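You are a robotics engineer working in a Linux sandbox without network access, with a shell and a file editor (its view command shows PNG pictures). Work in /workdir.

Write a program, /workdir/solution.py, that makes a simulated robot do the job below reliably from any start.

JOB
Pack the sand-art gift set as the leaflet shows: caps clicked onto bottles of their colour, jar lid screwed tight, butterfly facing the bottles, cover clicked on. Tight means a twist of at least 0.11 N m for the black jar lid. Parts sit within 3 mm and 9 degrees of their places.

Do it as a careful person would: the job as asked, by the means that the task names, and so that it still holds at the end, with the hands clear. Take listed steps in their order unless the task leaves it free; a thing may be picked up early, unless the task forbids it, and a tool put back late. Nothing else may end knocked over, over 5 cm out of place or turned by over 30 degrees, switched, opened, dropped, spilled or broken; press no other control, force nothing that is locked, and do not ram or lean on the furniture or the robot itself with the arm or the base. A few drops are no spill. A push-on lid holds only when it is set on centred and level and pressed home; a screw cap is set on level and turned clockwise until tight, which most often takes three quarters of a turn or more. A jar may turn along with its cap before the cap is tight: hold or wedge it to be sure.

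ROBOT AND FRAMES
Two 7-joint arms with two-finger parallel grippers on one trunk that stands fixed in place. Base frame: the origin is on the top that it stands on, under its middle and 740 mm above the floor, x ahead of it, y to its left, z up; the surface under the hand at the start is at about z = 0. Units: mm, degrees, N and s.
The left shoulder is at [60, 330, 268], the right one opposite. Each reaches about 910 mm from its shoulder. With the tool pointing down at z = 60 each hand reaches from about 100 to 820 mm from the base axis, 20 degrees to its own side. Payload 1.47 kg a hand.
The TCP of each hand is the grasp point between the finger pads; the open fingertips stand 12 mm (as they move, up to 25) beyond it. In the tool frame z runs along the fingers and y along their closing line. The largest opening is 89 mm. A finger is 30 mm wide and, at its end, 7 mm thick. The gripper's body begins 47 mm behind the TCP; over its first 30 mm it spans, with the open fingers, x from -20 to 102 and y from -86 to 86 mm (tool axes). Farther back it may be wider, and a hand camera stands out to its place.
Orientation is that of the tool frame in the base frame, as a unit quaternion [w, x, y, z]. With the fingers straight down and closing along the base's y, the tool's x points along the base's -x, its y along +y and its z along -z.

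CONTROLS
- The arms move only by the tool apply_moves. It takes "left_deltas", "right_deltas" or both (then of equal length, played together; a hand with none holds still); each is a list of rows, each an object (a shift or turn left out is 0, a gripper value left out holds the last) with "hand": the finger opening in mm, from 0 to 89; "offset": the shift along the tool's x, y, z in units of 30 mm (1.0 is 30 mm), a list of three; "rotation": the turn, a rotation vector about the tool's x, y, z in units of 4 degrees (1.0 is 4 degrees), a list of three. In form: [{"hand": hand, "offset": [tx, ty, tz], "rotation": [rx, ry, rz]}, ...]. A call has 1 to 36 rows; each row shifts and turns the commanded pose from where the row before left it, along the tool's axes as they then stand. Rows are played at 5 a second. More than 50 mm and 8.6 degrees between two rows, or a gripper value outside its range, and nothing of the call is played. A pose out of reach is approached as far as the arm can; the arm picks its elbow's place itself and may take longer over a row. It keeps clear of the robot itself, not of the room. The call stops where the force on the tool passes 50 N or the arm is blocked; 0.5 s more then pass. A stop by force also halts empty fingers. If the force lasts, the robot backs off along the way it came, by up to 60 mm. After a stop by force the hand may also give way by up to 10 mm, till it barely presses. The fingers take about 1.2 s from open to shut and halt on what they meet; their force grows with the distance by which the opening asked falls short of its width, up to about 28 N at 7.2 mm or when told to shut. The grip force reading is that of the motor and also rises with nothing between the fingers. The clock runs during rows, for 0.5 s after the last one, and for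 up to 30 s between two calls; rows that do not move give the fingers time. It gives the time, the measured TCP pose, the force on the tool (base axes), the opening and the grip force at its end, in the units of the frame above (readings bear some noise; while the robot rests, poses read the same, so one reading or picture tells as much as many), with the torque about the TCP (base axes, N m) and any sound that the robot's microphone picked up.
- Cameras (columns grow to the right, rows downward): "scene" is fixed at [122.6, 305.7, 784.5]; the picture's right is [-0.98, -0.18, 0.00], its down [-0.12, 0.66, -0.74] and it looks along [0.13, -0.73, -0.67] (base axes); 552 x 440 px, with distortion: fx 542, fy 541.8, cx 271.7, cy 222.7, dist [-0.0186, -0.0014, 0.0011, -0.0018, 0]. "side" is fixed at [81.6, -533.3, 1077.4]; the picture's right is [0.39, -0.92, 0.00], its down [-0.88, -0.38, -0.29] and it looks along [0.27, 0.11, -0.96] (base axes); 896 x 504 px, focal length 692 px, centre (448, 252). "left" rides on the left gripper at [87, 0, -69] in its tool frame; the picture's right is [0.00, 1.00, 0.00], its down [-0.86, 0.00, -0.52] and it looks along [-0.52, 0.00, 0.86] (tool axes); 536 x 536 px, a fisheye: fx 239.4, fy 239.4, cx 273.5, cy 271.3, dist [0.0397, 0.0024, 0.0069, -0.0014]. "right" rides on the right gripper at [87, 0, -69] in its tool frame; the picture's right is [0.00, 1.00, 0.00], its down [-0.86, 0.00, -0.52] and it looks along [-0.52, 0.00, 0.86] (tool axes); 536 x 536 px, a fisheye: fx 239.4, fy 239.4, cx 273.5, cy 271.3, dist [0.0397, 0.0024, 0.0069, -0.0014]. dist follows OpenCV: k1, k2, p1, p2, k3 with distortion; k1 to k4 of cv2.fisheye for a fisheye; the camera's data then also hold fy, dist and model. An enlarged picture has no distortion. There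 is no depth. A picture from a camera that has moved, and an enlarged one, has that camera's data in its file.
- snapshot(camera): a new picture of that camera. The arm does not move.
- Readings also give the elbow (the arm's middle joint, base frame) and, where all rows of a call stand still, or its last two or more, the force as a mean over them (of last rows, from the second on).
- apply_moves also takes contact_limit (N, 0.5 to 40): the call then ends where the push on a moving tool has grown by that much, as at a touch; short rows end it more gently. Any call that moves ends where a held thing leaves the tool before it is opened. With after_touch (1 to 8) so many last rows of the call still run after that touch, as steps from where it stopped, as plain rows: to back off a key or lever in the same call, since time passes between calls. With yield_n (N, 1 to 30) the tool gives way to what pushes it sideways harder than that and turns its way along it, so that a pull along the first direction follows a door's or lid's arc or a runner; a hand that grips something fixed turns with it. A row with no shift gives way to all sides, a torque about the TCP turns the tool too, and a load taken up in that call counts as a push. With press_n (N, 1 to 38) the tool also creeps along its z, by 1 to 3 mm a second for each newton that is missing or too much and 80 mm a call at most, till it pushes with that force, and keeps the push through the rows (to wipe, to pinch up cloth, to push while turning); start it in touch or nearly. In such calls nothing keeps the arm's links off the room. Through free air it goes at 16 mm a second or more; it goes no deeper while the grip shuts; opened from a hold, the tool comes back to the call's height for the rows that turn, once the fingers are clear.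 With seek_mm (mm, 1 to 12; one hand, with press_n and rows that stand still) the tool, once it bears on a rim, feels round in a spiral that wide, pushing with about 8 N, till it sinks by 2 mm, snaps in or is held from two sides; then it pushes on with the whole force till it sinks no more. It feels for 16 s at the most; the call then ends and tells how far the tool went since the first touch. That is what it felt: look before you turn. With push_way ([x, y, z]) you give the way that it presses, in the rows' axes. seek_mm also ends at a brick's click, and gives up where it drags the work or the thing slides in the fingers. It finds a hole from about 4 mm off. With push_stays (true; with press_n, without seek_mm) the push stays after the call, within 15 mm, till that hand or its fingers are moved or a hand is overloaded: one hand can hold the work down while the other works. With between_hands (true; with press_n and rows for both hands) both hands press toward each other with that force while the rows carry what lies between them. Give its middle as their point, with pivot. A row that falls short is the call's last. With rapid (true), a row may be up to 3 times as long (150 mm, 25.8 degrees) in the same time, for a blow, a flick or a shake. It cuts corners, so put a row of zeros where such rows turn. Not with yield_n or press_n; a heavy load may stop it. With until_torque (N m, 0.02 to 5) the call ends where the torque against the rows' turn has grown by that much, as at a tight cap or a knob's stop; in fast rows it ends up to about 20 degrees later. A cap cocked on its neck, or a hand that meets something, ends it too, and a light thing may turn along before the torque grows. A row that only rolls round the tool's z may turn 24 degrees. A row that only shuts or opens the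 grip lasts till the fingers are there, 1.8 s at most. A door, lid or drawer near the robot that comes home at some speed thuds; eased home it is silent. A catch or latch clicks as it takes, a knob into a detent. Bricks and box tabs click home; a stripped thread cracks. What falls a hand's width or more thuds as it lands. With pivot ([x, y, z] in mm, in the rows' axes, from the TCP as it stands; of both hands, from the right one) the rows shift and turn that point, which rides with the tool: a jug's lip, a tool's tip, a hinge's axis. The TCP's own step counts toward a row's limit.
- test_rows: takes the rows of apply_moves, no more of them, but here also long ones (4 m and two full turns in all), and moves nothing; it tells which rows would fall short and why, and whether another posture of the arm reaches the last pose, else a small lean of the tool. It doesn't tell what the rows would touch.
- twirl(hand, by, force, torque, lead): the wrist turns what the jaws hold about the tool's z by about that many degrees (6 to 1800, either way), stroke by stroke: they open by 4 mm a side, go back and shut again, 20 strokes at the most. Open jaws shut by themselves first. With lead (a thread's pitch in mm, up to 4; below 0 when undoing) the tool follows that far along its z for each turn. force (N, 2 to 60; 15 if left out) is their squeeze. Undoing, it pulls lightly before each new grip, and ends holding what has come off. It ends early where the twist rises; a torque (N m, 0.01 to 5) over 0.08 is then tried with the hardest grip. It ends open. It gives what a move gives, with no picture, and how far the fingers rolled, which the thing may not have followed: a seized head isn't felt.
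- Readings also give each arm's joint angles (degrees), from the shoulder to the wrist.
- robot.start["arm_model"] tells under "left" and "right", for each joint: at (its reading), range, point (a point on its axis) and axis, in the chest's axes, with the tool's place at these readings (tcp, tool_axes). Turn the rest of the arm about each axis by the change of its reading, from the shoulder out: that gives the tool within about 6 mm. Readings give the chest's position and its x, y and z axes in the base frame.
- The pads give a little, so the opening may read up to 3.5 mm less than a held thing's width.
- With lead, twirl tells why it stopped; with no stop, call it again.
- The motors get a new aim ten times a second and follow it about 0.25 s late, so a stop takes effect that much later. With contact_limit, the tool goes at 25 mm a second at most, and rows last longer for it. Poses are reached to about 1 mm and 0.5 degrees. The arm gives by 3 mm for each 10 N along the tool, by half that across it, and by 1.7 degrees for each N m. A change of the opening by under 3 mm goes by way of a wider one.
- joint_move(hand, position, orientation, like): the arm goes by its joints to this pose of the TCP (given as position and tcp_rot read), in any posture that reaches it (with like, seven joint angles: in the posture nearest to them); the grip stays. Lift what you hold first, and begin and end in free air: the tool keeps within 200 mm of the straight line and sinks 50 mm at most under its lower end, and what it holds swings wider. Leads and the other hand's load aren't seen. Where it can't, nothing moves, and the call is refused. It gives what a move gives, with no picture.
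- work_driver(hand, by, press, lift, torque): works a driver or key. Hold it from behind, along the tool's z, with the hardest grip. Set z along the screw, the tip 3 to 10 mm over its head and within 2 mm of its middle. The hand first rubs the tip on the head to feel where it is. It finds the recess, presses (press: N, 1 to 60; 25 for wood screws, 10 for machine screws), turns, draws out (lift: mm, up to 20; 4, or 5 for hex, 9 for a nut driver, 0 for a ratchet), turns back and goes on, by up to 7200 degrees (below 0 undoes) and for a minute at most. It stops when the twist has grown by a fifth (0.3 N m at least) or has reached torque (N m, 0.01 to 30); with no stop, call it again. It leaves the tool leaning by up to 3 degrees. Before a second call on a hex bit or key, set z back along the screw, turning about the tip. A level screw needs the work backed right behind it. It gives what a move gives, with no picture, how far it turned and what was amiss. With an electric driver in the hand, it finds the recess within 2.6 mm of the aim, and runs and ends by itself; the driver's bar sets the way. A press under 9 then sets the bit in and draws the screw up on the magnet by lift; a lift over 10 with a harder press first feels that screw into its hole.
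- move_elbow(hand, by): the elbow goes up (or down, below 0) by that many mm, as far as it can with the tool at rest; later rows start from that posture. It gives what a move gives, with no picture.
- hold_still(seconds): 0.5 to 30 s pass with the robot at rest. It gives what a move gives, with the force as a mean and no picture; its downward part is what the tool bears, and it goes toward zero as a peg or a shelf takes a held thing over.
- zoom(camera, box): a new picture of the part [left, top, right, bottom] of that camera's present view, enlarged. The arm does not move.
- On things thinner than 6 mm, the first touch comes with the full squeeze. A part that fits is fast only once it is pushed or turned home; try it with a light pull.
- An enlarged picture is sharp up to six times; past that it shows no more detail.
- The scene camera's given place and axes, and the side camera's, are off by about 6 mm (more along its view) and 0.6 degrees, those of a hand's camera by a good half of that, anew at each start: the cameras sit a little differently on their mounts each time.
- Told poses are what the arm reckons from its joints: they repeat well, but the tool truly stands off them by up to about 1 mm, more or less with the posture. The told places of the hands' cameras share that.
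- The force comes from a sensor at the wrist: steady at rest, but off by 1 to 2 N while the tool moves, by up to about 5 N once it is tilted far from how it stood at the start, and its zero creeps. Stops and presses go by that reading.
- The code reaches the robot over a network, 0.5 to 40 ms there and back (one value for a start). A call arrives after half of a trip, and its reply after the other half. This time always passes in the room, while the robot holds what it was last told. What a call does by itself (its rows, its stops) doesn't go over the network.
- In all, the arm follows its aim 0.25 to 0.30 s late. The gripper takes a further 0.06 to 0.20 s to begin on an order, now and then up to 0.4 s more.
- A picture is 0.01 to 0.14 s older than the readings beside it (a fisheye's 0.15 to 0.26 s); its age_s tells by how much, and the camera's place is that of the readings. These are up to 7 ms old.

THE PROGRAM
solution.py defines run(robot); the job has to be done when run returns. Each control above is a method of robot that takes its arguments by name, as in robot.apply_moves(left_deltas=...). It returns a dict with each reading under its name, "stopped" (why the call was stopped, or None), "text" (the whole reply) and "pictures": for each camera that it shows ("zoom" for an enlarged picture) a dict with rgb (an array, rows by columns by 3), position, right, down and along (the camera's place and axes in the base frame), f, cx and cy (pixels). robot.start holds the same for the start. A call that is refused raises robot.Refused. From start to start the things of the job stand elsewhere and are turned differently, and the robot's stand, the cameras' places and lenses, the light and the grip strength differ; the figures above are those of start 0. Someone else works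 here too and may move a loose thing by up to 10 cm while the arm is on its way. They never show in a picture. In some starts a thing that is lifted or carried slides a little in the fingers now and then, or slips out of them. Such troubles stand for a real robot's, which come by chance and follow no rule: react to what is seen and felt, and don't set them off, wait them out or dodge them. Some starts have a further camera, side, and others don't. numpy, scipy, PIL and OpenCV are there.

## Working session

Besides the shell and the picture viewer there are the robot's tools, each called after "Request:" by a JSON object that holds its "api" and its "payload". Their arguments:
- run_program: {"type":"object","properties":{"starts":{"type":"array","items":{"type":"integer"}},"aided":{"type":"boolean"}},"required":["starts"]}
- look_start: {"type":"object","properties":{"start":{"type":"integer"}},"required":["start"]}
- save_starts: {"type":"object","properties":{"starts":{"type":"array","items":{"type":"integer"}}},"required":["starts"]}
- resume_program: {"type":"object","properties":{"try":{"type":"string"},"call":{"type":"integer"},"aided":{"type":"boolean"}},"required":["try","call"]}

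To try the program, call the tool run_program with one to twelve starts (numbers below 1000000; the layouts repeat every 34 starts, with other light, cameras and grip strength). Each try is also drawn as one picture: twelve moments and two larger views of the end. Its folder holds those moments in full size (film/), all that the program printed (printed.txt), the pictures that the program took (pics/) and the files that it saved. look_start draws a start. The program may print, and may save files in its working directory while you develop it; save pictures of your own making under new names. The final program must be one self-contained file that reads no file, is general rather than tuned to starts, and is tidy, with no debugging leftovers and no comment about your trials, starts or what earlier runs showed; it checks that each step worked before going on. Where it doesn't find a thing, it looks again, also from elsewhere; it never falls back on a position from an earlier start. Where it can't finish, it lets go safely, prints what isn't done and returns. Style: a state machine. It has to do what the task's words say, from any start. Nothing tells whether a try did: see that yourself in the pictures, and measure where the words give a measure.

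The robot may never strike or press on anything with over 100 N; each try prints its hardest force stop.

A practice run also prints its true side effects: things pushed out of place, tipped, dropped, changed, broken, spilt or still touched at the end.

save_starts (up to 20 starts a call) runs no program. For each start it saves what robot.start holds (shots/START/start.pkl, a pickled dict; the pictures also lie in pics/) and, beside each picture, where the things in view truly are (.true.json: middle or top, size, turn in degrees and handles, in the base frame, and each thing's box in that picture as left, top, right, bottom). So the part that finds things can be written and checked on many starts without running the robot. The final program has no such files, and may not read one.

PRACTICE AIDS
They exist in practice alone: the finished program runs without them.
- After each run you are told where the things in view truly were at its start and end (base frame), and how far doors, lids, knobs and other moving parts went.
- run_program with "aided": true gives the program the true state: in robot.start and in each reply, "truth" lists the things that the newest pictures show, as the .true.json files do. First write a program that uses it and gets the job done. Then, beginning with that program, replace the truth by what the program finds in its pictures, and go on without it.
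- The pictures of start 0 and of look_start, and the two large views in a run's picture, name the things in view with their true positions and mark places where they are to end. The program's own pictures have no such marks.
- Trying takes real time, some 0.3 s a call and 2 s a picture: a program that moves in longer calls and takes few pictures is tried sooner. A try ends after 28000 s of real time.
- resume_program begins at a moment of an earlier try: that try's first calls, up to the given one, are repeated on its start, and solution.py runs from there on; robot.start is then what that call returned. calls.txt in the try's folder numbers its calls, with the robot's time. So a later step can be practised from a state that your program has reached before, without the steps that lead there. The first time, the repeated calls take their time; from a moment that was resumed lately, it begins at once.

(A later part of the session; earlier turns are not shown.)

```bash
cd /workdir && cat src/20_body.py src/30_motion.py
```

```text
# ---------------------------------------------------------------- the robot's body

SHOULDERS = {"left": np.array([60.0, 330.0, 268.0]), "right": np.array([60.0, -330.0, 268.0])}
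JOINT_SIGNS = {"left": np.array([-1, 1, -1, 1, -1, 1, -1]), "right": np.ones(7)}
JOINT_LOW = np.array([-175, -116, -175, -3, -175, -95, -175])
JOINT_HIGH = np.array([175, 118, 175, 181, 175, 178, 175])
LINK_OFFSETS = np.array([(0, 0, 0), (0, 0, 0), (0, 0, 293), (52.5, 0, 0), (-77.5, 0, 342.5),
                         (0, 0, 0), (-76, 0, 97), (0, 0, 150)], float)
LINK_CAPSULES = [  # link, the path of its middle line, radius
    (1, [(0, 0, 0), (0, 82, 0), (0, 82, 105), (0, 0, 105)], 53),
    (1, [(0, 0, 140), (0, 0, 220)], 46),
    (2, [(0, 0, -55), (52, 8, 0), (52, -40, 0)], 47),
    (3, [(0, -80, 0), (-77, -78, 85), (-77, 0, 85)], 46),
    (3, [(-77, 0, 120), (-77, 0, 180)], 41),
    (4, [(0, -12, -140), (0, -56, -80), (0, -56, -35)], 36),
    (5, [(0, -54, 0), (0, 16, 0)], 40),
    (5, [(-38, 0, 0), (-76, 0, 0), (-76, 0, 85)], 43),
]
FULLY_OPEN = 89.0
CAMERA_MOUNT = Pose((87, 0, -69), spin(1, -31.1) @ spin(2, 90))


def link_balls():
    balls = []
    for link, path, radius in LINK_CAPSULES:
        path = np.array(path, float)
        balls.append((link, *path[0], radius))
        for a, b in zip(path, path[1:]):
            steps = int(np.ceil(np.linalg.norm(b - a) / 42))
            balls += [(link, *(a + (b - a) * (k + 1) / steps), radius) for k in range(steps)]
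    balls = np.array(balls)
    return balls[:, 0].astype(int), balls[:, 1:4], balls[:, 4]


BALL_LINKS, BALL_CENTRES, BALL_RADII = link_balls()


def fingertip(width):
    """How far the fingertips stand beyond the TCP at this opening."""
    return np.sqrt(55 ** 2 - (width / 2 - 9) ** 2) - 30


def hand_balls(width):
    """Balls (x, y, z, radius) that cover the gripper, in the tool frame."""
    tip, half = fingertip(width), width / 2
    knuckle = np.array([0, np.interp(width, [0, 25, 50, 89], [43, 54, 65, 78]),
                        np.interp(width, [0, 25, 50, 89], [-42, -48, -54, -68])])
    pin = np.array([0, half + 9, tip - 47])
    finger = [(x, half + 3.5, tip - z, 3.5) for x in (-12, -4, 4, 12) for z in (3.3, 11, 20, 34)]
    finger += [(x, half + 7, tip - z, 6) for x in (-3, 3) for z in (16, 30)]
    finger += [(*(pin + x * X), 10) for x in (-5, 5)] + [(*(pin + knuckle) / 2, 10), (*knuckle, 11)]
    side = finger + [(x, y, -55, 10) for x in (-11, 21) for y in (14, 42)]
    side += [(4, 22, -88, 31), (0, 12, -125, 38), (-46, 7, -91, 12), (-46, 7, -110, 12)]
    middle = [(0, 0, -160, 39), (0, -42, -165, 12), (91, 0, -82, 21), (68, 0, -101, 9), (50, 0, -112, 9)]
    side = np.array(side, float)
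    return np.vstack([side, side * [1, -1, 1, 1], middle])


def link_frames(side, q):
    """Origins and axes of the seven links and the tool, for rows of joint angles."""
    q = np.atleast_2d(q) * JOINT_SIGNS[side]
    p, R = np.tile(SHOULDERS[side], (len(q), 1)), np.tile(np.eye(3), (len(q), 1, 1))
    origins, axes = [], []
    for i, offset in enumerate(LINK_OFFSETS):
        p = p + R @ offset
        R = R @ (spin(2, 180) if i == 7 else spin(2 - i % 2, q[:, i]))
        origins.append(p)
        axes.append(R)
    return np.stack(origins, 1), np.stack(axes, 1)


def tool_pose(side, q):
    origins, axes = link_frames(side, q)
    return Pose(origins[0, 7], axes[0, 7])


def body_balls(side, q, carried):
    """Centres of the arm's balls, and of the balls that ride with the tool."""
    origins, axes = link_frames(side, q)
    centres = BALL_CENTRES * [1, JOINT_SIGNS[side][0], 1]
    arm = origins[:, BALL_LINKS] + np.einsum("nbij,bj->nbi", axes[:, BALL_LINKS], centres)
    hand = origins[:, 7, None] + carried[:, :3] @ axes[:, 7].transpose(0, 2, 1)
    return arm, hand


def postures(side, pose, step=4.0):
    """The joint angles that put the tool at the pose, sampled over the last joint."""
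    q7 = np.arange(-170.0, 171.0, step)
    R6 = pose.R @ spin(2, 180 - q7)
    wrist = pose.at(-LINK_OFFSETS[7]) - R6 @ LINK_OFFSETS[6] - SHOULDERS[side]
    upper, fore = LINK_OFFSETS[2] + LINK_OFFSETS[3], LINK_OFFSETS[4]
    cosine = (np.sum(wrist ** 2, 1) - upper @ upper - fore @ fore) / (
        2 * np.linalg.norm(upper) * np.linalg.norm(fore))
    u = unit(wrist)
    ux, uz = np.sum(u * R6[..., 0], 1), np.sum(u * R6[..., 2], 1)
    found = []
    with np.errstate(invalid="ignore", divide="ignore"):
        q4 = np.degrees(np.arccos(cosine) + np.arctan2(upper[0], upper[2]) - np.arctan2(fore[0], fore[2]))
        v = unit(spin(1, -q4) @ upper + fore)
        for flip in (1, -1):
            q6 = -np.degrees(np.arctan2(ux, uz) + flip * np.arccos(v[:, 2] / np.hypot(ux, uz)))
            R5 = R6 @ spin(1, -q6)
            z = R5[..., 2]
            x = (u - v[:, 2:] * z) / v[:, :1]
            R4 = np.stack([x, np.cross(z, x), z], -1)
            q5 = np.degrees(np.arctan2(np.sum(R4[..., 1] * R5[..., 0], 1), np.sum(x * R5[..., 0], 1)))
            R3 = R4 @ spin(1, -q4)
            for s in (1, -1):
                q1, q2, q3 = np.degrees([np.arctan2(s * R3[:, 1, 2], s * R3[:, 0, 2]),
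                                         s * np.arccos(R3[:, 2, 2]),
                                         np.arctan2(s * R3[:, 2, 1], -s * R3[:, 2, 0])])
                found.append(np.column_stack([q1, q2, q3, q4, q5, (q6 + 180) % 360 - 180, q7]))
    q = np.vstack(found) * JOINT_SIGNS[side]
    return q[np.all((q > JOINT_LOW + 4) & (q < JOINT_HIGH - 1), 1)]


def follow(side, q, pose, steps=3):
    """Where rows of joint angles end up when the tool goes to a nearby pose with the least motion."""
    q = np.array(q, float, ndmin=2)
    for k in range(steps + 2):
        origins, axes = link_frames(side, q)
        spins = np.stack([axes[:, i, :, 2 - i % 2] for i in range(7)], 1) * JOINT_SIGNS[side][:, None]
        jacobian = np.concatenate([np.cross(spins, origins[:, 7:] - origins[:, :7]) / 300, spins], 2)
        error = np.hstack([(pose.p - origins[:, 7]) / 300,
                           np.radians(turn_of(pose.R @ axes[:, 7].transpose(0, 2, 1)))])
        gram = jacobian.transpose(0, 2, 1) @ jacobian + 1e-4 * np.eye(6)
        change = (jacobian @ np.linalg.solve(gram, error[..., None]))[..., 0]
        q += np.degrees(change) / max(steps - k, 1)
    return q


def self_gap(side, arm, hand, radii):
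    """The least gap between parts of one arm that can meet."""
    def between(a, ra, b, rb):
        square = np.sum(a * a, 2)[:, :, None] + np.sum(b * b, 2)[:, None] - 2 * a @ b.transpose(0, 2, 1)
        return (np.sqrt(np.maximum(square, 0)) - ra[:, None] - rb).min((1, 2))

    near, fore, far = BALL_LINKS <= 1, (BALL_LINKS == 3) | (BALL_LINKS == 4), BALL_LINKS >= 4
    foot = Pose(SHOULDERS[side] * [1, 1, 0])
    column = [Solid.cylinder(foot, 48, 0, 268), Solid.cylinder(foot, 64, 0, 16),
              Solid(foot, (-100, -30, 0), (0, 30, 60))]
    moving = np.concatenate([arm[:, BALL_LINKS >= 2], hand], 1)
    return np.min([
        clearance(moving, np.append(BALL_RADII[BALL_LINKS >= 2], radii), column),
        between(np.concatenate([arm[:, far], hand], 1), np.append(BALL_RADII[far], radii),
                arm[:, near], BALL_RADII[near]),
        between(hand, radii, arm[:, fore], BALL_RADII[fore])], 0)
# ---------------------------------------------------------------- planning and moving


class Trouble(Exception):
    """A step did not work."""


class Space:
    """The room that one arm has, with a given opening and load."""

    def __init__(self, side, solids, width, load=()):
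        self.side, self.solids = side, solids
        self.carried = np.vstack([hand_balls(width), np.reshape(load, (-1, 4))])

    def hand_gap(self, poses):
        p, R = np.array([o.p for o in poses]), np.array([o.R for o in poses])
        centres = p[:, None] + self.carried[:, :3] @ R.transpose(0, 2, 1)
        return clearance(centres, self.carried[:, 3], self.solids)

    def gaps(self, q):
        """What the links and the hand have to spare, for rows of joint angles."""
        arm, hand = body_balls(self.side, q, self.carried)
        links = np.minimum(clearance(arm, BALL_RADII, self.solids) - LINK_MARGIN,
                           self_gap(self.side, arm, hand, self.carried[:, 3]) - SELF_MARGIN)
        return links, clearance(hand, self.carried[:, 3], self.solids)

    def slack(self, q):
        links, hand = self.gaps(q)
        return np.minimum(links, hand - TRAVEL_MARGIN)

    def best_posture(self, pose, near, onward=()):
        """A posture for the pose from which straight moves also reach the onward poses, and its cost."""
        q = postures(self.side, pose)
        cost = (np.linalg.norm((q - near) * JOINT_WEIGHTS, axis=1) * 0.25
                + np.linalg.norm(np.maximum(np.abs(q) - EASY_ANGLES, 0), axis=1))
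        order = np.argsort(cost)[:48]
        q, cost, end = q[order], cost[order], q[order]
        spare = self.gaps(q)[0] if len(q) else np.zeros(0)
        for goal in onward:
            q, cost, end, spare = (a[spare > 0] for a in (q, cost, end, spare))
            if not len(q):
                break
            end = follow(self.side, end, goal)
            inside = np.all((end > JOINT_LOW + 2) & (end < JOINT_HIGH - 1), 1)
            inside &= np.linalg.norm(link_frames(self.side, end)[0][:, 7] - goal.p, axis=1) < 1
            spare = np.where(inside, np.minimum(spare, self.gaps(end)[0]), -1)
        if not np.any(spare > 0):
            return None, np.inf
        cost = np.where(spare > 0, cost + 2 * np.maximum(20 - spare, 0), np.inf)
        return q[np.argmin(cost)], cost.min()

    def route(self, start, goal, rng):
        """Postures that lead from start to goal along free straight lines in joint space."""
        ends = np.array([start, goal])
        tight = np.minimum(self.slack(ends) - 1, 0)

        def free(a, b):
            q = np.linspace(a, b, int(np.abs(b - a).max() / 1.5) + 2)
            near_end = np.abs(q[:, None] - ends).max(2) < 12
            least = np.where(near_end, tight, 0).min(1)
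            return np.all(self.slack(q[::6]) > least[::6]) and np.all(self.slack(q) > least)

        if free(*ends):
            return [goal]
        trees = [([start], [None]), ([goal], [None])]
        for k in range(700):
            nodes, parents = trees[k % 2]
            centre = start + (goal - start) * rng.random()
            aim = np.clip(centre + rng.normal(0, 12 + k / 5, 7), JOINT_LOW + 5, JOINT_HIGH - 5)
            i = np.argmin(np.linalg.norm(np.array(nodes) - aim, axis=1))
            new = nodes[i] + (aim - nodes[i]) * min(1, 35 / np.abs(aim - nodes[i]).max())
            if self.slack(new)[0] < 0 or not free(nodes[i], new):
                continue
            nodes.append(new)
            parents.append(i)
            others = trees[1 - k % 2][0]
            j = np.argmin(np.linalg.norm(np.array(others) - new, axis=1))
            if free(new, others[j]):
                tips = (len(nodes) - 1, j) if k % 2 == 0 else (j, len(nodes) - 1)
                path = branch(*trees[0], tips[0])[::-1] + branch(*trees[1], tips[1])
                return shortened(path, free)
        raise Trouble("no free way for the arm")


LINK_MARGIN, SELF_MARGIN, TRAVEL_MARGIN = 10.0, 6.0, 16.0
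JOINT_WEIGHTS = np.array([1, 1, 1, 1, 0.7, 0.7, 0.35])
EASY_ANGLES = np.array([70, 60, 25, 165, 25, 120, 150])


def branch(nodes, parents, i):
    path = []
    while i is not None:
        path.append(nodes[i])
        i = parents[i]
    return path


def shortened(path, free):
    i, kept = 0, []
    while i < len(path) - 1:
        i = next(j for j in range(len(path) - 1, i, -1) if j == i + 1 or free(path[i], path[j]))
        kept.append(path[i])
    return kept


class Arm:
    """One arm: its latest readings and its moves."""

    def __init__(self, robot, side):
        self.robot, self.side = robot, side
        self.rng = np.random.default_rng(0)
        self.mount_error = np.zeros(6)
        self.read(robot.start)
        self.aim = self.pose

    def read(self, reply):
        def value(name):
            return np.array(reply[f"{self.side}_{name}"], float)

        self.pose = Pose(value("position"), Rotation.from_quat(np.roll(value("tcp_rot"), -1)).as_matrix())
        self.force, self.torque, self.q = value("contact_force"), value("torque"), value("joint angles")
        self.width, self.squeeze = float(value("gripper_width")), float(value("grip_force"))
        self.stopped, self.text = reply.get("stopped"), reply["text"]

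    def rows_to(self, goal, step, degrees=8.0):
        """Rows that take the commanded pose straight to the goal."""
        shift, twist = goal.p - self.aim.p, turn_of(self.aim.R.T @ goal.R)
        n = int(max(1, np.ceil(np.linalg.norm(shift) / step), np.ceil(np.linalg.norm(twist) / degrees)))
        return [{"offset": (shift @ self.aim.R @ turn(twist * k / n) / n / 30).tolist(),
                 "rotation": (twist / n / 4).tolist()} for k in range(n)]

    def play(self, rows, **options):
        self.read(self.robot.apply_moves(**{self.side + "_deltas": rows}, **options))

    def line(self, goal, step=25.0, **options):
        """Moves the tool straight to the goal. Tells whether it got there without a stop."""
        rows = self.rows_to(goal, step)
        for k in range(0, len(rows), 36):
            self.play(rows[k:k + 36], **options)
            if self.stopped or "out of reach" in self.text:
                self.aim = self.pose
                return False
        self.aim = goal
        return True

    def grip(self, width):
        self.play([{"hand": float(np.clip(width, 0, FULLY_OPEN))}])

    def rest(self, seconds=0.5):
        self.read(self.robot.hold_still(seconds=seconds))

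    def travel(self, goal, space):
        """Takes the arm to a posture through free air."""
        for _ in range(4):
            if all(self.hop_to(q) for q in space.route(self.q, goal, self.rng)):
                return
        raise Trouble("the arm does not get there")

    def hop_to(self, goal):
        start = self.q
        for q in np.linspace(start, goal, int(np.max(np.abs(goal - start) * JOINT_WEIGHTS) / 55) + 2)[1:]:
            pose = tool_pose(self.side, q)
            try:
                self.read(self.robot.joint_move(
                    hand=self.side, position=pose.p.tolist(), like=q.tolist(),
                    orientation=np.roll(Rotation.from_matrix(pose.R).as_quat(), 1).tolist()))
            except self.robot.Refused:
                return False
            self.aim = self.pose if self.stopped else pose
            if self.stopped:
                raise Trouble("the arm met something on its way")
        return True
```

```bash
cd /workdir && cat dev/e5.py dev/base.py dev/tools.py dev/build.py dev/fake.py dev/truth.py dev/montage.py
```

```text
import pickle
SAVED=[]
def room_solids(T):
    o=Pose(T)
    return [Solid(o,(-900,-1500,-300),(900,1500,0)),Solid(o,(-220,-335,0),(95,360,12)),Solid(o,(-900,-900,-300),(900,-345,2000)),Solid(o,(322,-900,-300),(900,1500,2000)),
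      Solid(o,(-85,-115,0),(85,115,34)),Solid(o,(-110,140,0),(110,360,125)),Solid(o,(-215,365,0),(220,900,40)),Solid(o,(-170,185,0),(-138,315,92)),
      Solid(o@Pose((120,0,0),spin(1,32)),(0,-205,0),(80,225,320)),
      Solid(Pose((0,0,0)),(-120,-50,0),(80,50,190)),Solid(Pose((0,0,0)),(-160,-35,0),(0,35,950))]
def arm_solids(a):
    hb=hand_balls(a.width); c,h=body_balls(a.side,a.q,hb)
    return [Solid.cylinder(Pose(p),r,-r,r) for p,r in zip(c[0][::2],BALL_RADII[::2]+10)]+[Solid.cylinder(a.pose,105,-170,30),Solid.cylinder(Pose(SHOULDERS[a.side]),64,-268,0)]
def camera_pose(eye,target,roll,drop=15):
    along=unit(np.array(target,float)-eye); 
    h=heading(roll); down=unit(h-along*(h@along)); R=np.column_stack([np.cross(down,along),down,along])@spin(0,-drop)
    return Pose(eye,R)@CAMERA_MOUNT.inverse()
def look_from(arm,space,cands):
    poses=[camera_pose(np.array(e,float),t,r) for e,t,c in cands for r in range(0,360,20)]; base=np.repeat([c for e,t,c in cands],18)
    g=space.hand_gap(poses); best=(np.inf,None)
    cost=base+np.array([angle_between(p.axis,-UP) for p in poses])*0.5
    n=0
    for i in np.argsort(cost):
        if g[i]<TRAVEL_MARGIN+2 or cost[i]>best[0]: continue
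        q,c=space.best_posture(poses[i],arm.q)
        if c+cost[i]<best[0]: best=(c+cost[i],q)
    if best[1] is None: raise Trouble('no view')
    arm.travel(best[1],space)
    print('want',best[1].round(),'got',arm.q.round(), round(best[0]))
def shot(robot,arm,tag,box=None):
    r=robot.snapshot(camera=arm.side) if box is None else robot.zoom(camera=arm.side,box=box)
    SAVED.append(dict(tag=tag,pic=list(r['pictures'].values())[0],p=arm.pose.p,R=arm.pose.R,q=arm.q,width=arm.width,truth=r.get('truth')))
def run(robot):
    T={t['name']:t for t in robot.start['truth']}
    c=np.array(T['butterfly card pack']['centre']); tray=np.array([c[0]+154,c[1]-250,0])
    L,R=Arm(robot,'left'),Arm(robot,'right')
    room=room_solids(tray)
    things=[Solid.cylinder(Pose(t['centre']),max(t['size'])/2 if t['tilt']>5 else t['size'][0]/2,-t['size'][2]/2,t['size'][2]/2) for n,t in T.items() if 'card' not in n]
    L.travel(np.array([-45,-10,0,110,0,80,-135.]),Space('left',room+arm_solids(R),89))
    R.grip(0)
    sp=Space('right',room+things+arm_solids(L),0)
    try:
        for eye,tg in [((-60,-200,330),(20,-220,0)),((-40,0,330),(0,0,0)),((-60,200,330),(-20,230,0)),((-130,220,330),(-230,220,0)),((-110,20,330),(-230,0,0)),((-110,-200,330),(-230,-200,0))]:
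            look_from(R,sp,[(tray+eye+[dx,dy,0],tray+tg,np.hypot(dx,dy)) for dx in(0,40) for dy in(0,40)]); R.rest()
            shot(robot,R,'survey'); shot(robot,R,'survey',[133,60,413,340])
        for az in(0,120,240):
            look_from(R,sp,[(tray+[0,0,210]+heading(az)*70,tray+[0,0,34],0)]); R.rest(); shot(robot,R,'tray',[123,60,423,360])
        names=[n for n,t in T.items() if t['tilt']>5]; rng=np.random.default_rng(int(abs(R.pose.p[0]*100)))
        names+=[n for n in ['stick tube','orange funnel','glitter jar','black jar lid','teal brush',rng.choice(['red','green','yellow','blue','pink'])+' sand bottle',rng.choice(['red','green','yellow','blue','pink'])+' nozzle cap'] if n not in names and n in T]
        for n in names:
            c=np.array(T[n]['centre'],float); a0=rng.uniform(0,360)
            for k,el in enumerate((75,40)):
                try: look_from(R,sp,[(c+170*(heading(a0+k*120+d)*np.cos(np.radians(e))+UP*np.sin(np.radians(e))),c,abs(d)*.3+abs(e-el)*2) for d in range(-180,180,45) for e in(el,55)])
                except Trouble as e: print(n,e); continue
                R.rest(); shot(robot,R,n,[213,148,333,268])
    finally:
        pickle.dump(dict(shots=SAVED,truth=T,tray=tray),open('saved.pkl','wb'))
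import numpy as np, cv2, pickle, time
from scipy.spatial.transform import Rotation as Rot
def quat_to_mat(q):
    return Rot.from_quat([q[1],q[2],q[3],q[0]]).as_matrix()
def mat_to_quat(R):
    x,y,z,w=Rot.from_matrix(R).as_quat(); return [w,x,y,z]
DOWN=np.diag([-1.,1.,-1.])
def tool_rot(yaw=0.,pitch=0.,roll=0.):
    return Rot.from_euler('z',yaw,degrees=True).as_matrix()@DOWN@Rot.from_euler('y',pitch,degrees=True).as_matrix()@Rot.from_euler('x',roll,degrees=True).as_matrix()
class Cam:
    def __init__(s,p):
        s.p=np.array(p['position'],float)
        s.R=np.array([p['right'],p['down'],p['along']],float).T
        u,_,vt=np.linalg.svd(s.R); s.R=u@vt
        s.f=p['f']; s.fy=p.get('fy',p['f']); s.c=np.array([p['cx'],p['cy']]); s.model=p.get('model'); s.dist=np.array(p.get('dist',[0]*5),float)
        s.rgb=p.get('rgb')
    def project(s,P):
        P=np.asarray(P,float); q=(P-s.p)@s.R
        if s.model=='fisheye':
            r=np.hypot(q[...,0],q[...,1]); th=np.arctan2(r,q[...,2]); t2=th*th; k=s.dist
            d=th*(1+t2*(k[0]+t2*(k[1]+t2*(k[2]+t2*k[3]))))/np.maximum(r,1e-9)
            x,y=q[...,0]*d,q[...,1]*d
        else:
            x,y=q[...,0]/q[...,2],q[...,1]/q[...,2]
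            if s.model=='radial':
                k=s.dist; r2=x*x+y*y; g=1+r2*(k[0]+r2*(k[1]+r2*k[4]))
                x,y=x*g+2*k[2]*x*y+k[3]*(r2+2*x*x),y*g+k[2]*(r2+2*y*y)+2*k[3]*x*y
        return np.stack([x*s.f+s.c[0],y*s.fy+s.c[1]],-1)
    def rays(s,uv):
        uv=np.asarray(uv,float); x=(uv[...,0]-s.c[0])/s.f; y=(uv[...,1]-s.c[1])/s.fy
        if s.model=='fisheye':
            d=np.hypot(x,y); th=d.copy(); k=s.dist
            for _ in range(10):
                t2=th*th; th=d/(1+t2*(k[0]+t2*(k[1]+t2*(k[2]+t2*k[3]))))
            g=np.sin(th)/np.maximum(d,1e-9); q=np.stack([x*g,y*g,np.cos(th)],-1)
        else:
            if s.model=='radial':
                x0,y0=x,y; k=s.dist
                for _ in range(8):
                    r2=x*x+y*y; g=1+r2*(k[0]+r2*(k[1]+r2*k[4]))
                    x,y=(x0-2*k[2]*x*y-k[3]*(r2+2*x*x))/g,(y0-k[2]*(r2+2*y*y)-2*k[3]*x*y)/g
            q=np.stack([x,y,np.ones_like(x)],-1); q/=np.linalg.norm(q,axis=-1,keepdims=True)
        return q@s.R.T
    def on_plane(s,uv,z):
        d=s.rays(uv); return s.p+d*((z-s.p[2])/d[...,2])[...,None]
    def ortho(s,x0,x1,y0,y1,z,res):
        xs=np.arange(x1,x0,-1/res); ys=np.arange(y1,y0,-1/res)
        Y,X=np.meshgrid(ys,xs); uv=s.project(np.stack([X,Y,np.full_like(X,z)],-1)).astype(np.float32)
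        return cv2.remap(s.rgb,uv[...,0],uv[...,1],cv2.INTER_CUBIC)
class Hand:
    def __init__(s,robot,side):
        s.robot=robot; s.side=side; s.read(robot.start)
    def read(s,r):
        s.last=r; s.p=np.array(r[s.side+'_position']); s.R=quat_to_mat(r[s.side+'_tcp_rot'])
        s.F=np.array(r[s.side+'_contact_force']); s.T=np.array(r[s.side+'_torque']); s.w=r[s.side+'_gripper_width']; s.g=r[s.side+'_grip_force']; s.q=np.array(r[s.side+'_joint angles'])
        return r
    def rows(s,p,R,p0=None,R0=None,step=40.,turn=8.,hand=None):
        p0=s.p if p0 is None else p0; R0=s.R if R0 is None else R0
        R=R0 if R is None else R
        rv=Rot.from_matrix(R0.T@R).as_rotvec(degrees=True); d=np.array(p,float)-p0
        n=int(max(1,np.ceil(np.linalg.norm(d)/step),np.ceil(np.linalg.norm(rv)/turn)))
        out=[]
        for i in range(n):
            Ri=R0@Rot.from_rotvec(rv*i/n,degrees=True).as_matrix()
            row={'offset':(Ri.T@d/n/30).tolist(),'rotation':(rv/n/4).tolist()}
            if hand is not None: row['hand']=hand
            out.append(row)
        return out
    def play(s,rows,**kw):
        return s.read(s.robot.apply_moves(**{s.side+'_deltas':rows},**kw))
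    def go(s,p,R=None,step=40.,turn=8.,hand=None,**kw):
        rows=s.rows(p,R,step=step,turn=turn,hand=hand)
        for i in range(0,len(rows),36): r=s.play(rows[i:i+36],**kw)
        return r
    def grip(s,w): return s.play([{'hand':w}])
    def show(s,tag=''):
        rv=Rot.from_matrix(s.R@DOWN.T).as_euler('ZYX',degrees=True)
        extra={k:v for k,v in s.last.items() if not(k.startswith(('left_','right_','chest')) or k in('text','pictures','truth','time_s')) and v is not None}
        print(tag,'t',s.last.get('time_s'),'p',s.p,'ypr',rv.round(1),'F',s.F,'T',s.T,'w',s.w,'g',s.g,extra)
SAVED=[]
def keep(r,tag=''):
    for k,p in r['pictures'].items(): SAVED.append((tag,k,p,{a:b for a,b in r.items() if a not in('pictures','text')}))
def dump():
    pickle.dump(SAVED,open('saved.pkl','wb'))
import sys; sys.path.insert(0,'/workdir/dev')
from base import *
from montage import mont
from truth import truth
import json,glob
def loadpic(png):
    p=json.load(open(png[:-4]+'.json')); p['rgb']=cv2.imread(png)[:,:,::-1].copy(); return p
def grid_ortho(cam,x0,x1,y0,y1,z,res,step=50):
    im=cam.ortho(x0,x1,y0,y1,z,res)[:,:,::-1].copy()
    for x in range(int(np.ceil(x0/step))*step,int(x1),step):
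        r=int(round((x1-x)*res)); cv2.line(im,(0,r),(12,r),(0,0,255),1); cv2.putText(im,str(x),(14,r+4),0,.4,(0,0,255),1)
        for y in range(int(np.ceil(y0/step))*step,int(y1),step):
            c=int(round((y1-y)*res)); cv2.drawMarker(im,(c,r),(0,0,255),cv2.MARKER_CROSS,5,1)
    for y in range(int(np.ceil(y0/step))*step,int(y1),step):
        c=int(round((y1-y)*res)); cv2.putText(im,str(y),(c-14,12),0,.4,(0,0,255),1)
    return im
def plane_view(cam,o,ex,ey,u0,u1,v0,v1,res,step=20):
    U,V=np.meshgrid(np.arange(u0,u1,1/res),np.arange(v0,v1,1/res))
    uv=cam.project(o+U[...,None]*ex+V[...,None]*ey).astype(np.float32)
    im=cv2.remap(cam.rgb,uv[...,0],uv[...,1],cv2.INTER_CUBIC)[:,:,::-1].copy()
    for u in range(int(np.ceil(u0/step))*step,int(u1),step):
        c=int(round((u-u0)*res)); cv2.putText(im,str(u),(c-10,12),0,.35,(255,255,0),1)
        for v in range(int(np.ceil(v0/step))*step,int(v1),step):
            r=int(round((v-v0)*res)); cv2.drawMarker(im,(c,r),(255,255,0),cv2.MARKER_CROSS,4,1)
    for v in range(int(np.ceil(v0/step))*step,int(v1),step):
        r=int(round((v-v0)*res)); cv2.putText(im,str(v),(2,r+4),0,.35,(255,255,0),1)
    return im
import glob,sys
def source(upto='99'):
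    fs=[f for f in sorted(glob.glob('/workdir/src/*.py')) if f.split('/')[-1][:2]<=upto]
    return '\n\n'.join(open(f).read().rstrip('\n')+'\n' for f in fs)
if __name__=='__main__':
    open('/workdir/dev/sol.py','w').write(source())
    if len(sys.argv)>1:
        s=source()
        for f in sys.argv[1:]:
            if f!='final': s+='\n\n'+open(f).read()
        open('/workdir/solution.py','w').write(s)
"""kinematic stand-in for dry runs"""
import pickle,numpy as np,sys
sys.path.insert(0,'/workdir/dev')
from truth import truth
class Fake:
    class Refused(Exception): pass
    def __init__(s,i,M):
        s.M=M; s.start=pickle.load(open(f'/workdir/shots/{i}/start.pkl','rb')); s.start['truth']=list(truth(i).values()); s.st=dict(s.start); s.n=0
    def set(s,side,q):
        P=s.M['tool_pose'](side,q); s.st[side+'_joint angles']=list(q); s.st[side+'_position']=list(P.p); s.st[side+'_tcp_rot']=list(np.roll(s.M['Rotation'].from_matrix(P.R).as_quat(),1))
    def joint_move(s,hand,position,orientation,like): s.n+=1; s.set(hand,like); return dict(s.st)
    def hold_still(s,seconds): return dict(s.st)
    def apply_moves(s,**k):
        for side in('left','right'):
            for r in k.get(side+'_deltas',[]):
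                if 'hand' in r: s.st[side+'_gripper_width']=r['hand']
                q=s.st[side+'_joint angles']; P=s.M['tool_pose'](side,q)@s.M['Pose'](np.array(r.get('offset',[0,0,0]))*30,s.M['turn'](np.array(r.get('rotation',[0,0,0]))*4.))
                s.set(side,s.M['follow'](side,q,P,1)[0])
        return dict(s.st)
    def snapshot(s,camera): return dict(s.st,pictures={camera:{}})
    def zoom(s,camera,box): return dict(s.st,pictures={'zoom':{}})
import json,glob
def truth(i):
    T={}
    for f in sorted(glob.glob(f'/workdir/shots/{i}/pics/*.true.json')):
        for t in json.load(open(f))['things']: T[t['name']]=t
    return T
import sys, pickle, numpy as np, cv2
def mont(ims, cols):
    h=max(i.shape[0] for i in ims); w=max(i.shape[1] for i in ims)
    rows=(len(ims)+cols-1)//cols
    out=np.zeros((rows*h,cols*w,3),np.uint8)
    for k,i in enumerate(ims):
        r,c=divmod(k,cols); out[r*h:r*h+i.shape[0],c*w:c*w+i.shape[1]]=i
    return out
```

View /workdir/start0/pics/000_side.png

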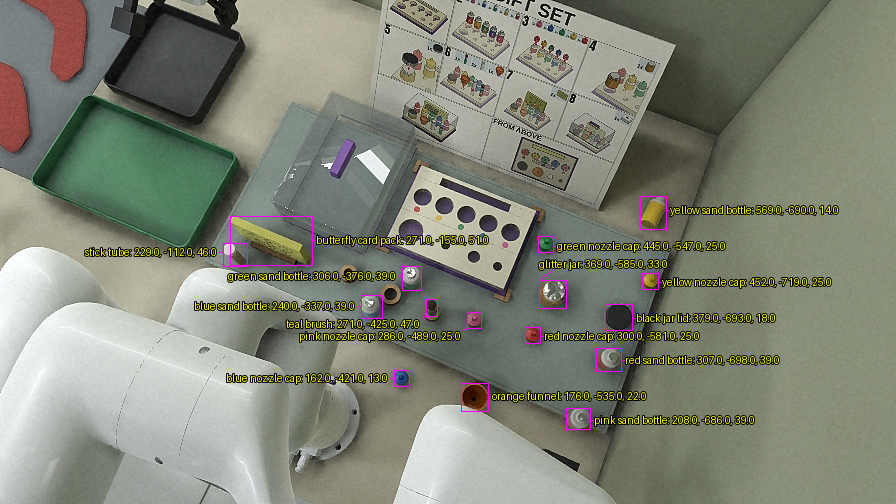

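View /workdir/start0/pics/000_scene.png

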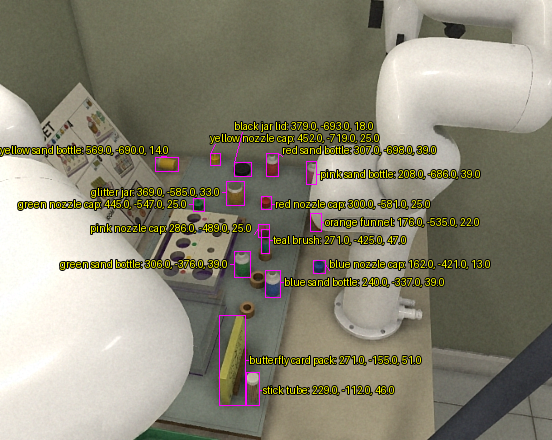

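```bash
cd /workdir && python3 dev/build.py dev/e5.py
```

```text
(no output)
```

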